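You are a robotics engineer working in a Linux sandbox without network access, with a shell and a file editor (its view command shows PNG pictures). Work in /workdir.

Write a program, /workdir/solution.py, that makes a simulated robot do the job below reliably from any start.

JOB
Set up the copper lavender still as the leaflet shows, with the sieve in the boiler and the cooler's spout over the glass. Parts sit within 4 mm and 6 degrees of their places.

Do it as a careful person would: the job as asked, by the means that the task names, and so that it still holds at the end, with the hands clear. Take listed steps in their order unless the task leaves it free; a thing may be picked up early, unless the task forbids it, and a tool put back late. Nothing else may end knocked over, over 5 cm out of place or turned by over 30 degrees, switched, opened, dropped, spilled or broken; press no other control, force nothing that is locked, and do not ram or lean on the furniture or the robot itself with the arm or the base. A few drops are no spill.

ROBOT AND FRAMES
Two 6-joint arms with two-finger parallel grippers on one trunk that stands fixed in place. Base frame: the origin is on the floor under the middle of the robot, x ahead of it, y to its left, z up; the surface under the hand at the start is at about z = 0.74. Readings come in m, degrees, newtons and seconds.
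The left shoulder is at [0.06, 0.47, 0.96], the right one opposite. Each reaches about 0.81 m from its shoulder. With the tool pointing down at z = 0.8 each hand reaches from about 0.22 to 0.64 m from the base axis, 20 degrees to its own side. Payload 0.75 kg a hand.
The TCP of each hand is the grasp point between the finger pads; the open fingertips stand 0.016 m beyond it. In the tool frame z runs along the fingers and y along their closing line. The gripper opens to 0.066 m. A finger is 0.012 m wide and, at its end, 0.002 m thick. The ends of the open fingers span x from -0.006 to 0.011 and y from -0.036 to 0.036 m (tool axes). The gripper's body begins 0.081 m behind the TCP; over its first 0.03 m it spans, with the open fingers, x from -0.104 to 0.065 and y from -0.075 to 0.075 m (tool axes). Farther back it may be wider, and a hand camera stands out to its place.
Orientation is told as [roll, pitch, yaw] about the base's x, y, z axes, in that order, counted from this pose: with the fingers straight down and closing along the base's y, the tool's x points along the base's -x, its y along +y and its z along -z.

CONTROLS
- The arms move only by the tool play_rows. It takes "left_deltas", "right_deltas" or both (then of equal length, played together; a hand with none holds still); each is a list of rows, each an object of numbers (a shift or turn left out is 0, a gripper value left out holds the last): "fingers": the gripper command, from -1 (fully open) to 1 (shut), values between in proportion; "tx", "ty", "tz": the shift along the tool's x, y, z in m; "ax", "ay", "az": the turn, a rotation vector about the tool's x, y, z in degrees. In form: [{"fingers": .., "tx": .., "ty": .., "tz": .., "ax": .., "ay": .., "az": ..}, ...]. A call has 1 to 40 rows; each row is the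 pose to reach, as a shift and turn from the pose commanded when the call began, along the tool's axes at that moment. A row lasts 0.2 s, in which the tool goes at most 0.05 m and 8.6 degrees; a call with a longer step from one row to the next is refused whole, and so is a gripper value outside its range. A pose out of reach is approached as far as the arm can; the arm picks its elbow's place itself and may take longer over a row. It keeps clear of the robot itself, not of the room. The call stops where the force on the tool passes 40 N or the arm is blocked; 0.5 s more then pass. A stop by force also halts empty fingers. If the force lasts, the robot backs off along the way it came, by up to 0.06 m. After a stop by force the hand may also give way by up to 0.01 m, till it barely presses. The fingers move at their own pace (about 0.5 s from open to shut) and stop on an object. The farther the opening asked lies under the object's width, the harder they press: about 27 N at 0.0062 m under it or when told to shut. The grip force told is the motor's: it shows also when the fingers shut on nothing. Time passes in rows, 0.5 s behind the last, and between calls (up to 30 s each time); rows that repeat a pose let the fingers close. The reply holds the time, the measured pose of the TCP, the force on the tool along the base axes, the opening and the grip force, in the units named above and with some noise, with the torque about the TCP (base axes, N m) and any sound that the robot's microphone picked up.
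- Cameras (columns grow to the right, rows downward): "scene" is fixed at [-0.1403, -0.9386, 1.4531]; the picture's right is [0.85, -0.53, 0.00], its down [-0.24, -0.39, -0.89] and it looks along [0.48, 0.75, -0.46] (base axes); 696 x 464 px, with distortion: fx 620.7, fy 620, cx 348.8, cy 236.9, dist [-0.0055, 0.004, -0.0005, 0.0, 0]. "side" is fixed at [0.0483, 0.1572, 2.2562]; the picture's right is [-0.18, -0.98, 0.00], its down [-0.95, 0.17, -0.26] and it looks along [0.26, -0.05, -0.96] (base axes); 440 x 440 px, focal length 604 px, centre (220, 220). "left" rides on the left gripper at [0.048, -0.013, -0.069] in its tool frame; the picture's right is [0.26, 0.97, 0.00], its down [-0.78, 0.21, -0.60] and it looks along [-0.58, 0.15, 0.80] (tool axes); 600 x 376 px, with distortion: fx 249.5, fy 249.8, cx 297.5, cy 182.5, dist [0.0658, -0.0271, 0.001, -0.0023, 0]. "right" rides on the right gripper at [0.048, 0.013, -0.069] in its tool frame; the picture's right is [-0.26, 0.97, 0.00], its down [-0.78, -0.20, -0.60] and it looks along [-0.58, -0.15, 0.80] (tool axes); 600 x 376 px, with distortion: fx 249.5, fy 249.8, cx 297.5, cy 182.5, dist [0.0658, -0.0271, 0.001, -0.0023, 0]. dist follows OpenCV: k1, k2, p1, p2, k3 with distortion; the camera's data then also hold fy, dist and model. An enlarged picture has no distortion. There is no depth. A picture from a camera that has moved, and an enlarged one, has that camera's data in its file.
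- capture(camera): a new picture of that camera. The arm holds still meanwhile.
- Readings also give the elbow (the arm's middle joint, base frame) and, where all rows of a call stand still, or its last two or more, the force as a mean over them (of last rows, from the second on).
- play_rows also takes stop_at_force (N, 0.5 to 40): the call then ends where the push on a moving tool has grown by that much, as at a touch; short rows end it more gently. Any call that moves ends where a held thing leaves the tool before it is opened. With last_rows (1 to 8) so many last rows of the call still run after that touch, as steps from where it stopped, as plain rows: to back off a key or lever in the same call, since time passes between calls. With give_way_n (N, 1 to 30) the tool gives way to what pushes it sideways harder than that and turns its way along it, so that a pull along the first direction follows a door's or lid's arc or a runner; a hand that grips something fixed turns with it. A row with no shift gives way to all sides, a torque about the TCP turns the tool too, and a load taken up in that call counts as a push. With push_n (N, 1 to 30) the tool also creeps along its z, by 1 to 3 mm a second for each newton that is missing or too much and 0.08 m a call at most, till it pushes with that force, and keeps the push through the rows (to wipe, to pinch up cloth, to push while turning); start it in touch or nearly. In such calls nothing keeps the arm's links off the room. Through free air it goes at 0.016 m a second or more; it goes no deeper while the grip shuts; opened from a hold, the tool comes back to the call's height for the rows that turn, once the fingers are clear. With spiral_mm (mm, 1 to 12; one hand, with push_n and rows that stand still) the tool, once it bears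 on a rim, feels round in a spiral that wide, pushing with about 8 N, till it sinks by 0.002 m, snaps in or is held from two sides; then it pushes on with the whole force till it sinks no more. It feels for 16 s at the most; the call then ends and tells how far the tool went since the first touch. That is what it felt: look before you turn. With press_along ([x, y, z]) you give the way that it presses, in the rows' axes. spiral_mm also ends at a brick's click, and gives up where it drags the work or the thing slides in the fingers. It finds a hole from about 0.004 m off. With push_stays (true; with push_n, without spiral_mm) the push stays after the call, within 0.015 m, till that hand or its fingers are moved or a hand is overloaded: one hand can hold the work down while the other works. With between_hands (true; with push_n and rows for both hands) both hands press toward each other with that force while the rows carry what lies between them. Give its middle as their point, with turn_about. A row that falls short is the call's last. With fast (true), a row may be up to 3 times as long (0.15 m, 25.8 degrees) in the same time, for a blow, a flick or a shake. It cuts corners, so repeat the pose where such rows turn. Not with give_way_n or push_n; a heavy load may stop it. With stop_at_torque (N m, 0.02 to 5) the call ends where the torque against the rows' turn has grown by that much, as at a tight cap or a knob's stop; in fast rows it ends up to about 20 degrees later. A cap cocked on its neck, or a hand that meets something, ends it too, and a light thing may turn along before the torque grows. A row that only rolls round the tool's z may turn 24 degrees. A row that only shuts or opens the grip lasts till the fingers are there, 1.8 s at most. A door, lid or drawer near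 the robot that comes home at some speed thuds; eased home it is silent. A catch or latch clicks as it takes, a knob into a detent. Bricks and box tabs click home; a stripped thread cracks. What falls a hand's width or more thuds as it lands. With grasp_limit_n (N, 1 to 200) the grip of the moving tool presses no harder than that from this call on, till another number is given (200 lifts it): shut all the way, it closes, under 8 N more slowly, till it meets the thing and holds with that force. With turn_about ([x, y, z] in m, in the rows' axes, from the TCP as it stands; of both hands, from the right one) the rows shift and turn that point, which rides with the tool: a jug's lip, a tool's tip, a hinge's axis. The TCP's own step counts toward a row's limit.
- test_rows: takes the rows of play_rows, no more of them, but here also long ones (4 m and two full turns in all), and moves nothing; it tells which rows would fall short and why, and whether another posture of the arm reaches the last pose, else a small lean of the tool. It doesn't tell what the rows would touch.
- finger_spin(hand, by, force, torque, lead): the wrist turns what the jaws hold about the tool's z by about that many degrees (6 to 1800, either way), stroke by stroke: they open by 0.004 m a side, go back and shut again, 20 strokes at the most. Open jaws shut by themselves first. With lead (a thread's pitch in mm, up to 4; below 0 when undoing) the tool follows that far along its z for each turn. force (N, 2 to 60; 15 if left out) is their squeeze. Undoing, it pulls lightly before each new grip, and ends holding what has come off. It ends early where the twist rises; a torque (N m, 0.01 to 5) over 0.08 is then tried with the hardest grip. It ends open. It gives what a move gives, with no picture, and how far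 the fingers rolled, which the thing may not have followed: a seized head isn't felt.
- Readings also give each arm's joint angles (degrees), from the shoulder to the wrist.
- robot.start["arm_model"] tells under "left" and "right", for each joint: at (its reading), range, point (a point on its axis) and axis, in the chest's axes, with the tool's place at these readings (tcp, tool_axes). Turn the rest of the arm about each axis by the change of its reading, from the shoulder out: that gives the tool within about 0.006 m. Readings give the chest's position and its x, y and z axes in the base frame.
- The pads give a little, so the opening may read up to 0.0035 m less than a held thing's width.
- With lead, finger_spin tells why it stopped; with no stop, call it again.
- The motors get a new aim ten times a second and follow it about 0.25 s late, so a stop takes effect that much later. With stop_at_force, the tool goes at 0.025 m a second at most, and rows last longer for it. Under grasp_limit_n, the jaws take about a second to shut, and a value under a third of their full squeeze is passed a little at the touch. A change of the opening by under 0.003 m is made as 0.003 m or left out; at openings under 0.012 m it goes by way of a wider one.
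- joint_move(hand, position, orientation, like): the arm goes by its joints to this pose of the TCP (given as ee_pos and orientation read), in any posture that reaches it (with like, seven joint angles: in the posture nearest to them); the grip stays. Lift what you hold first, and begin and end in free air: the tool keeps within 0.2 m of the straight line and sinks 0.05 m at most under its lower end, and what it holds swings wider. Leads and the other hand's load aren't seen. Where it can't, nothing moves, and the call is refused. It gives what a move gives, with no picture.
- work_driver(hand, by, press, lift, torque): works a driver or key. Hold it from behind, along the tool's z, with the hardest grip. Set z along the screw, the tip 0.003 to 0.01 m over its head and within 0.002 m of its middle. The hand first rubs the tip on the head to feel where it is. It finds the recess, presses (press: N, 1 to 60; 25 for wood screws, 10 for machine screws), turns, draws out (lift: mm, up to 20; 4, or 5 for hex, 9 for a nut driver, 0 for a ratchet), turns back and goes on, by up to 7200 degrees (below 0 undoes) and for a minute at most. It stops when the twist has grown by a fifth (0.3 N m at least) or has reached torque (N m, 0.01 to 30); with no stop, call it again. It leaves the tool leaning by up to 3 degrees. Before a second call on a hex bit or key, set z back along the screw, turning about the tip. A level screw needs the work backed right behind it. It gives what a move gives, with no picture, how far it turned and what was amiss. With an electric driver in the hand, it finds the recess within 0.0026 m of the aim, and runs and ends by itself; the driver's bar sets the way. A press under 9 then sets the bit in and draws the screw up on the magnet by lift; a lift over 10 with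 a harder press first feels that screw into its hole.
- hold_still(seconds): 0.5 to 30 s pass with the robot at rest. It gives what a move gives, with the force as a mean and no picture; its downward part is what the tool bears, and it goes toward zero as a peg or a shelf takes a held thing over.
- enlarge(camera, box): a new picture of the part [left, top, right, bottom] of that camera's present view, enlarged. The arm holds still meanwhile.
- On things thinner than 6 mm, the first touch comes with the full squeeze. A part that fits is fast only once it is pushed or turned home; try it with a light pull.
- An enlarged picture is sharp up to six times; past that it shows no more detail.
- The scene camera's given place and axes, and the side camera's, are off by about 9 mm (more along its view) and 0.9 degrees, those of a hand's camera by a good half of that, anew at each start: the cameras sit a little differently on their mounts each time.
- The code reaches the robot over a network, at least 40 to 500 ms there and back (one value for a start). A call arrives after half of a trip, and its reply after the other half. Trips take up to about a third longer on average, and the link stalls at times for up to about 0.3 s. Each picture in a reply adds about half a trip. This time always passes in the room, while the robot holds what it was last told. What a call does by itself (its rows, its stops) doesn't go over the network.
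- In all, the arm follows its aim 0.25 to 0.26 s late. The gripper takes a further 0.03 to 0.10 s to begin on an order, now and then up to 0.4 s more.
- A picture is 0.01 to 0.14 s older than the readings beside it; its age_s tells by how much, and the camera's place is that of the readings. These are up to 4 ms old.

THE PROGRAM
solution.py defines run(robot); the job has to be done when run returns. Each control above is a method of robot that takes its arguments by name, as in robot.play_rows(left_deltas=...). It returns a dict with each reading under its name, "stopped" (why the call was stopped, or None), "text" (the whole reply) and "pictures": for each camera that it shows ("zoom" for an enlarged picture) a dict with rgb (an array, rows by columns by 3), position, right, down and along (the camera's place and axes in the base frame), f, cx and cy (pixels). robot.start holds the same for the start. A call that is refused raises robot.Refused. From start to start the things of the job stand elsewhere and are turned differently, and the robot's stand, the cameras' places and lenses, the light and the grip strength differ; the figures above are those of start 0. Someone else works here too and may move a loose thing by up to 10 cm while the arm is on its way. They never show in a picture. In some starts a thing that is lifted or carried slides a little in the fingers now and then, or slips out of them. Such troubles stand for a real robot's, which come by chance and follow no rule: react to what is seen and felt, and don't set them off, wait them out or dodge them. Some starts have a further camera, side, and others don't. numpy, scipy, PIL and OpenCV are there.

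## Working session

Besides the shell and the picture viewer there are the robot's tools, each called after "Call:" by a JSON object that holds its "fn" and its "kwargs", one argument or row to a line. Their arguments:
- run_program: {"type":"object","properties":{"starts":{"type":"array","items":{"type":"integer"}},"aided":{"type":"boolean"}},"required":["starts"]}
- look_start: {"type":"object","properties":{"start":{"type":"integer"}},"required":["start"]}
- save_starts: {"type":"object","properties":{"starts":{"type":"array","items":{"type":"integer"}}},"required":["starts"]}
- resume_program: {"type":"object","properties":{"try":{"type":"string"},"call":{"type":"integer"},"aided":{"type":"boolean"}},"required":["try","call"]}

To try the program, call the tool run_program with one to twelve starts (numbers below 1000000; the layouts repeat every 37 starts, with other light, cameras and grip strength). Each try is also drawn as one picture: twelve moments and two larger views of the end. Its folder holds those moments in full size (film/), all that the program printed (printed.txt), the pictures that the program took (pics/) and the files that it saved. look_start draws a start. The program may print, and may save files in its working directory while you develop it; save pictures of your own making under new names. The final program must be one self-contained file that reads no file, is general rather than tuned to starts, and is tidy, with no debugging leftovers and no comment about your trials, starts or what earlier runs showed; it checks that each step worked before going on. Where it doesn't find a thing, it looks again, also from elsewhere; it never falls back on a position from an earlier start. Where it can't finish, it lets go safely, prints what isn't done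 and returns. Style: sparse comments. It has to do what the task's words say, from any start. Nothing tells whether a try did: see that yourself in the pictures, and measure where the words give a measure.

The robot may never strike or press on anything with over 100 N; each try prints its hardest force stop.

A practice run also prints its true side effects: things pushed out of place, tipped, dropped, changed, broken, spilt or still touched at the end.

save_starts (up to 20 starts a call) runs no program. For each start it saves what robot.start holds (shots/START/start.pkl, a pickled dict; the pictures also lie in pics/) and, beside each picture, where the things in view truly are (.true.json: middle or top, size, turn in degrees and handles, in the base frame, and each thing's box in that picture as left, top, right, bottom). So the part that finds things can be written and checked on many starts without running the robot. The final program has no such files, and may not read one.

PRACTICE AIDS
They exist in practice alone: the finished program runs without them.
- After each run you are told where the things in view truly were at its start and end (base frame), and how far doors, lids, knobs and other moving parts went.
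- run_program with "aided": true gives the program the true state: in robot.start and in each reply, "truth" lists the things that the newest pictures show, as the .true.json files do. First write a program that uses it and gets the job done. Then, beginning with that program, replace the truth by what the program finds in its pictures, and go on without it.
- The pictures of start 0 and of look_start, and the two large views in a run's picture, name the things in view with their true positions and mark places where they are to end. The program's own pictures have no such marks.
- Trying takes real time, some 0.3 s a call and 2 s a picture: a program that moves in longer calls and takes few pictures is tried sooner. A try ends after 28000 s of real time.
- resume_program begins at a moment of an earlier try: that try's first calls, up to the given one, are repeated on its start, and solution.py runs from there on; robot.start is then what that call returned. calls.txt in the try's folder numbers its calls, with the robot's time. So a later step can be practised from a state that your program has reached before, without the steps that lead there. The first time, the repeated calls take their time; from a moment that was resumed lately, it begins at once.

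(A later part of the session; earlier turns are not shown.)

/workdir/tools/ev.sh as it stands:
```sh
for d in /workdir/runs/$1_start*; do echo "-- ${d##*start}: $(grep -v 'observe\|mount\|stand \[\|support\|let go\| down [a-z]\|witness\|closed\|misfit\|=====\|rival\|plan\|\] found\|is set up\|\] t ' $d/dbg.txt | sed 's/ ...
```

Call:
{"fn": "run_program", "kwargs": {
  "starts": [221,258,263,266,268,274,279,285,290,293]
}}

```text
start 221: the program ran to its end; ended at 948 s after 574 calls; force stops 0; side effects: none; picture: runs/022_start221/film.png
truly, at the start (base frame, m): spirit burner middle [0.365, -0.141, 0.757], turned 76.0 degrees; boiler middle [0.645, 0.055, 0.784], turned -90.0 degrees; sieve middle [0.363, 0.084, 0.757], turned -175.0 degrees; column middle [0.59, -0.037, 0.775], turned -90.0 degrees; onion head middle [0.451, 0.118, 0.782], turned 79.0 degrees; cooler middle [0.667, -0.436, 0.788], turned 157.0 degrees; cooling coil middle [0.682, -0.21, 0.799], turned -38.0 degrees; swan neck middle [0.598, -0.51, 0.802], turned -180.0 degrees; thermometer middle [0.442, -0.3, 0.765], turned 151.0 degrees; collecting glass middle [0.329, -0.489, 0.757], turned -91.0 degrees; still stand middle [0.56, -0.22, 0.795], turned -90.0 degrees; lavender still board middle [0.55, -0.22, 0.772], turned -90.0 degrees
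truly, at the end (base frame, m): spirit burner middle [0.579, -0.154, 0.785], turned 54.0 degrees; boiler middle [0.579, -0.155, 0.846], turned -166.0 degrees; sieve middle [0.579, -0.155, 0.881], turned 132.0 degrees; column middle [0.58, -0.154, 0.893], turned -128.0 degrees; onion head middle [0.58, -0.154, 0.938], turned 83.0 degrees; cooler middle [0.566, -0.29, 0.868], turned -89.0 degrees; cooling coil middle [0.579, -0.289, 0.883], turned -29.0 degrees; swan neck middle [0.58, -0.221, 0.966], turned -90.0 degrees; thermometer middle [0.58, -0.184, 1.013], turned -180.0 degrees; collecting glass middle [0.521, -0.291, 0.792], turned 95.0 degrees
truly, parts that move: brown carton back top flap turns from 90 (shut) to 0 (open) degrees: 0 at the start, 0 to 0 on the way, 0 at the end; brown carton front top flap turns from 90 (shut) to 0 (open) degrees: 0 at the start, 0 to 0 on the way, 0 at the end; brown carton left top flap turns from 90 (shut) to 0 (open) degrees: 0 at the start, 0 to 0 on the way, 0 at the end

start 258: the program ran to its end; ended at 979 s after 595 calls; force stops 0; side effects: none; picture: runs/022_start258/film.png
truly, at the start (base frame, m): spirit burner middle [0.364, -0.141, 0.757], turned 76.0 degrees; boiler middle [0.645, 0.055, 0.784], turned -90.0 degrees; sieve middle [0.363, 0.084, 0.757], turned -175.0 degrees; column middle [0.59, -0.037, 0.775], turned -90.0 degrees; onion head middle [0.451, 0.118, 0.782], turned 79.0 degrees; cooler middle [0.667, -0.436, 0.788], turned 157.0 degrees; cooling coil middle [0.682, -0.21, 0.799], turned -38.0 degrees; swan neck middle [0.597, -0.51, 0.802], turned 180.0 degrees; thermometer middle [0.442, -0.3, 0.765], turned 151.0 degrees; collecting glass middle [0.328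, -0.489, 0.757], turned -91.0 degrees; still stand middle [0.56, -0.22, 0.795], turned -90.0 degrees; lavender still board middle [0.55, -0.22, 0.772], turned -90.0 degrees
truly, at the end (base frame, m): spirit burner middle [0.579, -0.155, 0.785], turned 54.0 degrees; boiler middle [0.579, -0.155, 0.846], turned -169.0 degrees; sieve middle [0.58, -0.154, 0.881], turned 127.0 degrees; column middle [0.58, -0.154, 0.893], turned -120.0 degrees; onion head middle [0.58, -0.154, 0.938], turned 3.0 degrees; cooler middle [0.565, -0.29, 0.868], turned -89.0 degrees; cooling coil middle [0.577, -0.289, 0.883], turned -28.0 degrees; swan neck middle [0.578, -0.222, 0.966], turned -91.0 degrees; thermometer middle [0.579, -0.185, 1.013], turned -174.0 degrees; collecting glass middle [0.52, -0.29, 0.792], turned 95.0 degrees
truly, parts that move: brown carton back top flap turns from 90 (shut) to 0 (open) degrees: 0 at the start, 0 to 0 on the way, 0 at the end; brown carton front top flap turns from 90 (shut) to 0 (open) degrees: 0 at the start, 0 to 0 on the way, 0 at the end; brown carton left top flap turns from 90 (shut) to 0 (open) degrees: 0 at the start, 0 to 0 on the way, 0 at the end

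start 263: the program ran to its end; ended at 1940 s after 949 calls; force stops 0; side effects: none; picture: runs/022_start263/film.png
truly, at the start (base frame, m): spirit burner middle [0.516, 0.182, 0.769], turned 22.0 degrees; boiler middle [0.652, 0.336, 0.78], turned 156.0 degrees; sieve middle [0.452, 0.3, 0.769], turned 88.0 degrees; column middle [0.671, 0.168, 0.775], turned 155.0 degrees; onion head middle [0.53, 0.255, 0.782], turned -90.0 degrees; cooler middle [0.631, -0.22, 0.788], turned 124.0 degrees; cooling coil middle [0.525, -0.234, 0.799], turned 40.0 degrees; swan neck middle [0.598, -0.31, 0.802], turned -180.0 degrees; thermometer middle [0.451, -0.101, 0.765], turned 131.0 degrees; collecting glass middle [0.347, -0.252, 0.758], turned 92.0 degrees; still stand middle [0.56, -0.02, 0.795], turned -90.0 degrees; lavender still board middle [0.55, -0.02, 0.772], turned -90.0 degrees
truly, at the end (base frame, m): spirit burner middle [0.578, 0.045, 0.785], turned 8.0 degrees; boiler middle [0.579, 0.045, 0.846], turned 116.0 degrees; sieve middle [0.579, 0.044, 0.881], turned -164.0 degrees; column middle [0.579, 0.044, 0.893], turned 145.0 degrees; onion head middle [0.579, 0.044, 0.938], turned -64.0 degrees; cooler middle [0.566, -0.09, 0.868], turned -90.0 degrees; cooling coil middle [0.58, -0.091, 0.883], turned 23.0 degrees; swan neck middle [0.58, -0.023, 0.966], turned -89.0 degrees; thermometer middle [0.58, 0.015, 1.013], turned -177.0 degrees; collecting glass middle [0.521, -0.089, 0.792], turned -61.0 degrees
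truly, parts that move: brown carton front top flap turns from 90 (shut) to 0 (open) degrees: 0 at the start, 0 to 0 on the way, 0 at the end; brown carton left top flap turns from 90 (shut) to 0 (open) degrees: 0 at the start, 0 to 0 on the way, 0 at the end; brown carton back top flap turns from 90 (shut) to 0 (open) degrees: 0 at the start, 0 to 0 on the way, 0 at the end

start 266: the program ran to its end; ended at 925 s after 527 calls; force stops 0; side effects: none; picture: runs/022_start266/film.png
truly, at the start (base frame, m): spirit burner middle [0.442, 0.011, 0.769], turned 1.0 degrees; boiler middle [0.656, 0.305, 0.784], turned -60.0 degrees; sieve middle [0.401, 0.222, 0.769], turned 150.0 degrees; column middle [0.59, 0.163, 0.775], turned -90.0 degrees; onion head middle [0.542, 0.268, 0.782], turned -4.0 degrees; cooler middle [0.547, -0.423, 0.768], turned 174.0 degrees; cooling coil middle [0.569, -0.252, 0.799], turned -167.0 degrees; swan neck middle [0.597, -0.31, 0.802], turned 180.0 degrees; thermometer middle [0.422, -0.348, 0.765], turned -75.0 degrees; collecting glass middle [0.33, -0.144, 0.757], turned 93.0 degrees; still stand middle [0.56, -0.02, 0.795], turned -90.0 degrees; lavender still board middle [0.55, -0.02, 0.772], turned -90.0 degrees
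truly, at the end (base frame, m): spirit burner middle [0.578, 0.044, 0.785], turned 7.0 degrees; boiler middle [0.579, 0.044, 0.846], turned -87.0 degrees; sieve middle [0.58, 0.043, 0.881], turned -172.0 degrees; column middle [0.579, 0.044, 0.893], turned -94.0 degrees; onion head middle [0.579, 0.044, 0.938], turned 18.0 degrees; cooler middle [0.566, -0.09, 0.868], turned -87.0 degrees; cooling coil middle [0.58, -0.09, 0.883], turned -169.0 degrees; swan neck middle [0.58, -0.024, 0.966], turned -89.0 degrees; thermometer middle [0.579, 0.014, 1.013], turned -141.0 degrees; collecting glass middle [0.52, -0.089, 0.792], turned -136.0 degrees
truly, parts that move: brown carton back top flap turns from 90 (shut) to 0 (open) degrees: 0 at the start, 0 to 0 on the way, 0 at the end; brown carton front top flap turns from 90 (shut) to 0 (open) degrees: 0 at the start, 0 to 0 on the way, 0 at the end; brown carton left top flap turns from 90 (shut) to 0 (open) degrees: 0 at the start, 0 to 0 on the way, 0 at the end

start 268: the program ran to its end; ended at 1264 s after 713 calls; force stops 0; side effects: none; picture: runs/022_start268/film.png
truly, at the start (base frame, m): spirit burner middle [0.415, 0.01, 0.769], turned 80.0 degrees; boiler middle [0.658, 0.355, 0.784], turned 1.0 degrees; sieve middle [0.423, 0.199, 0.769], turned 133.0 degrees; column middle [0.624, 0.264, 0.775], turned -88.0 degrees; onion head middle [0.531, 0.409, 0.782], turned 59.0 degrees; cooler middle [0.631, -0.11, 0.788], turned 20.0 degrees; cooling coil middle [0.425, -0.25, 0.799], turned 60.0 degrees; swan neck middle [0.597, -0.21, 0.802], turned 180.0 degrees; thermometer middle [0.448, -0.148, 0.765], turned -166.0 degrees; collecting glass middle [0.336, 0.076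, 0.757], turned 91.0 degrees; still stand middle [0.56, 0.08, 0.795], turned -90.0 degrees; lavender still board middle [0.55, 0.08, 0.772], turned -90.0 degrees
truly, at the end (base frame, m): spirit burner middle [0.579, 0.145, 0.785], turned 105.0 degrees; boiler middle [0.578, 0.145, 0.846], turned -24.0 degrees; sieve middle [0.579, 0.144, 0.881], turned 134.0 degrees; column middle [0.578, 0.145, 0.893], turned -102.0 degrees; onion head middle [0.577, 0.146, 0.938], turned 28.0 degrees; cooler middle [0.565, 0.009, 0.868], turned -89.0 degrees; cooling coil middle [0.578, 0.01, 0.883], turned 15.0 degrees; swan neck middle [0.577, 0.078, 0.966], turned -89.0 degrees; thermometer middle [0.577, 0.115, 1.013], turned -131.0 degrees; collecting glass middle [0.52, 0.01, 0.792], turned -133.0 degrees
truly, parts that move: brown carton front top flap turns from 90 (shut) to 0 (open) degrees: 0 at the start, 0 to 0 on the way, 0 at the end; brown carton left top flap turns from 90 (shut) to 0 (open) degrees: 0 at the start, 0 to 0 on the way, 0 at the end; brown carton back top flap turns from 90 (shut) to 0 (open) degrees: 0 at the start, 0 to 0 on the way, 0 at the end

start 274: the program ran to its end; ended at 903 s after 518 calls; force stops 0; side effects: none; picture: runs/022_start274/film.png
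truly, at the start (base frame, m): spirit burner middle [0.367, 0.153, 0.757], turned -154.0 degrees; boiler middle [0.666, 0.127, 0.784], turned -93.0 degrees; sieve middle [0.439, -0.026, 0.769], turned -51.0 degrees; column middle [0.548, 0.119, 0.775], turned 55.0 degrees; onion head middle [0.467, 0.217, 0.782], turned 148.0 degrees; cooler middle [0.603, -0.332, 0.788], turned 2.0 degrees; cooling coil middle [0.693, -0.193, 0.799], turned 0.0 degrees; swan neck middle [0.597, -0.41, 0.802], turned 180.0 degrees; thermometer middle [0.331, -0.339, 0.753], turned -10.0 degrees; collecting glass middle [0.472, -0.345, 0.776], turned -169.0 degrees; still stand middle [0.56, -0.12, 0.795], turned -90.0 degrees; lavender still board middle [0.55, -0.12, 0.772], turned -90.0 degrees
truly, at the end (base frame, m): spirit burner middle [0.578, -0.054, 0.785], turned 178.0 degrees; boiler middle [0.578, -0.056, 0.846], turned -106.0 degrees; sieve middle [0.58, -0.055, 0.881], turned -44.0 degrees; column middle [0.579, -0.056, 0.893], turned 3.0 degrees; onion head middle [0.579, -0.057, 0.938], turned 178.0 degrees; cooler middle [0.566, -0.19, 0.868], turned -90.0 degrees; cooling coil middle [0.58, -0.19, 0.883], turned 10.0 degrees; swan neck middle [0.58, -0.124, 0.966], turned -90.0 degrees; thermometer middle [0.579, -0.086, 1.013], turned 4.0 degrees; collecting glass middle [0.519, -0.191, 0.792], turned -157.0 degrees
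truly, parts that move: brown carton left top flap turns from 90 (shut) to 0 (open) degrees: 0 at the start, 0 to 0 on the way, 0 at the end; brown carton front top flap turns from 90 (shut) to 0 (open) degrees: 0 at the start, 0 to 0 on the way, 0 at the end; brown carton back top flap turns from 90 (shut) to 0 (open) degrees: 0 at the start, 0 to 0 on the way, 0 at the end

start 279: the program ran to its end; ended at 854 s after 447 calls; force stops 0; side effects: none; picture: runs/022_start279/film.png
truly, at the start (base frame, m): spirit burner middle [0.45, 0.151, 0.769], turned -146.0 degrees; boiler middle [0.655, 0.261, 0.784], turned 105.0 degrees; sieve middle [0.344, 0.226, 0.757], turned 158.0 degrees; column middle [0.553, 0.106, 0.775], turned -175.0 degrees; onion head middle [0.503, 0.268, 0.782], turned -87.0 degrees; cooler middle [0.613, -0.301, 0.788], turned 79.0 degrees; cooling coil middle [0.42, -0.465, 0.761], turned -180.0 degrees; swan neck middle [0.598, -0.36, 0.802], turned -180.0 degrees; thermometer middle [0.335, -0.063, 0.753], turned 17.0 degrees; collecting glass middle [0.425, -0.154, 0.776], turned 44.0 degrees; still stand middle [0.56, -0.07, 0.795], turned -90.0 degrees; lavender still board middle [0.55, -0.07, 0.772], turned -90.0 degrees
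truly, at the end (base frame, m): spirit burner middle [0.579, -0.005, 0.785], turned -111.0 degrees; boiler middle [0.579, -0.004, 0.846], turned 110.0 degrees; sieve middle [0.543, -0.465, 0.753], turned -99.0 degrees; column middle [0.553, 0.106, 0.775], turned -175.0 degrees; onion head middle [0.503, 0.268, 0.782], turned -87.0 degrees; cooler middle [0.613, -0.301, 0.788], turned 79.0 degrees; cooling coil middle [0.42, -0.465, 0.761], turned -180.0 degrees; swan neck middle [0.598, -0.36, 0.802], turned 180.0 degrees; thermometer middle [0.335, -0.063, 0.753], turned 17.0 degrees; collecting glass middle [0.522, -0.139, 0.792], turned 43.0 degrees

start 285: the program ran to its end; ended at 1055 s after 578 calls; force stops 0; side effects: none; picture: runs/022_start285/film.png
truly, at the start (base frame, m): spirit burner middle [0.42, 0.262, 0.769], turned 143.0 degrees; boiler middle [0.638, 0.336, 0.78], turned -164.0 degrees; sieve middle [0.345, 0.222, 0.757], turned -58.0 degrees; column middle [0.615, 0.214, 0.775], turned -5.0 degrees; onion head middle [0.53, 0.255, 0.782], turned -90.0 degrees; cooler middle [0.688, -0.122, 0.788], turned -176.0 degrees; cooling coil middle [0.573, -0.24, 0.799], turned -56.0 degrees; swan neck middle [0.598, -0.31, 0.802], turned -180.0 degrees; thermometer middle [0.484, -0.224, 0.765], turned -41.0 degrees; collecting glass middle [0.439, -0.062, 0.776], turned -121.0 degrees; still stand middle [0.56, -0.02, 0.795], turned -90.0 degrees; lavender still board middle [0.55, -0.02, 0.772], turned -90.0 degrees
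truly, at the end (base frame, m): spirit burner middle [0.578, 0.044, 0.785], turned 104.0 degrees; boiler middle [0.579, 0.045, 0.846], turned 149.0 degrees; sieve middle [0.58, 0.044, 0.881], turned -115.0 degrees; column middle [0.58, 0.044, 0.893], turned -31.0 degrees; onion head middle [0.58, 0.044, 0.938], turned -71.0 degrees; cooler middle [0.566, -0.09, 0.868], turned -88.0 degrees; cooling coil middle [0.58, -0.089, 0.883], turned -53.0 degrees; swan neck middle [0.581, -0.022, 0.966], turned -90.0 degrees; thermometer middle [0.581, 0.016, 1.013], turned 37.0 degrees; collecting glass middle [0.522, -0.089, 0.792], turned -117.0 degrees
truly, parts that move: brown carton back top flap turns from 90 (shut) to 0 (open) degrees: 0 at the start, 0 to 0 on the way, 0 at the end; brown carton back wall turns from 90 (shut) to 0 (open) degrees: 178 at the start, 178 to 178 on the way, 178 at the end

start 290: the program ran to its end; ended at 911 s after 544 calls; force stops 0; side effects: none; picture: runs/022_start290/film.png
truly, at the start (base frame, m): spirit burner middle [0.371, 0.12, 0.763], turned -48.0 degrees; boiler middle [0.639, 0.3, 0.784], turned 71.0 degrees; sieve middle [0.451, 0.293, 0.769], turned 42.0 degrees; column middle [0.642, 0.18, 0.775], turned 35.0 degrees; onion head middle [0.528, 0.165, 0.782], turned 7.0 degrees; cooler middle [0.63, -0.231, 0.788], turned 162.0 degrees; cooling coil middle [0.545, -0.21, 0.799], turned -90.0 degrees; swan neck middle [0.598, -0.31, 0.802], turned -180.0 degrees; thermometer middle [0.332, -0.319, 0.753], turned 59.0 degrees; collecting glass middle [0.349, -0.017, 0.764], turned 134.0 degrees; still stand middle [0.56, -0.02, 0.795], turned -90.0 degrees; lavender still board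 middle [0.55, -0.02, 0.772], turned -90.0 degrees
truly, at the end (base frame, m): spirit burner middle [0.578, 0.044, 0.785], turned 32.0 degrees; boiler middle [0.579, 0.044, 0.846], turned 44.0 degrees; sieve middle [0.58, 0.043, 0.881], turned 76.0 degrees; column middle [0.579, 0.045, 0.893], turned 25.0 degrees; onion head middle [0.578, 0.045, 0.938], turned 43.0 degrees; cooler middle [0.566, -0.091, 0.868], turned -88.0 degrees; cooling coil middle [0.58, -0.091, 0.883], turned -80.0 degrees; swan neck middle [0.578, -0.023, 0.966], turned -89.0 degrees; thermometer middle [0.577, 0.014, 1.013], turned -133.0 degrees; collecting glass middle [0.521, -0.089, 0.792], turned 116.0 degrees
truly, parts that move: brown carton left top flap turns from 90 (shut) to 0 (open) degrees: 0 at the start, 0 to 0 on the way, 0 at the end; brown carton back top flap turns from 90 (shut) to 0 (open) degrees: 0 at the start, 0 to 0 on the way, 0 at the end

start 293: the program ran to its end; ended at 1315 s after 598 calls; force stops 0; side effects: none; picture: runs/022_start293/film.png
truly, at the start (base frame, m): spirit burner middle [0.505, 0.099, 0.769], turned -176.0 degrees; boiler middle [0.694, 0.198, 0.784], turned -21.0 degrees; sieve middle [0.414, 0.179, 0.757], turned -173.0 degrees; column middle [0.64, 0.063, 0.775], turned -90.0 degrees; onion head middle [0.533, 0.214, 0.782], turned -127.0 degrees; cooler middle [0.669, -0.311, 0.788], turned -161.0 degrees; cooling coil middle [0.595, -0.31, 0.799], turned -90.0 degrees; swan neck middle [0.647, -0.41, 0.802], turned 180.0 degrees; thermometer middle [0.473, -0.132, 0.765], turned 89.0 degrees; collecting glass middle [0.449, -0.195, 0.776], turned 84.0 degrees; still stand middle [0.61,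 -0.12, 0.795], turned -90.0 degrees; lavender still board middle [0.6, -0.12, 0.772], turned -90.0 degrees
truly, at the end (base frame, m): spirit burner middle [0.628, -0.055, 0.785], turned 166.0 degrees; boiler middle [0.629, -0.054, 0.846], turned -105.0 degrees; sieve middle [0.629, -0.053, 0.881], turned 150.0 degrees; column middle [0.63, -0.055, 0.893], turned 158.0 degrees; onion head middle [0.63, -0.055, 0.938], turned -105.0 degrees; cooler middle [0.616, -0.19, 0.868], turned -89.0 degrees; cooling coil middle [0.63, -0.19, 0.883], turned -106.0 degrees; swan neck middle [0.668, -0.538, 0.748], turned 175.0 degrees; thermometer middle [0.473, -0.132, 0.765], turned 89.0 degrees; collecting glass middle [0.571, -0.189, 0.792], turned 80.0 degrees
truly, parts that move: brown carton left top flap turns from 90 (shut) to 0 (open) degrees: 0 at the start, 0 to 0 on the way, 0 at the end; brown carton front top flap turns from 90 (shut) to 0 (open) degrees: 0 at the start, 0 to 0 on the way, 0 at the end; brown carton back top flap turns from 90 (shut) to 0 (open) degrees: 0 at the start, 0 to 0 on the way, 0 at the end
```

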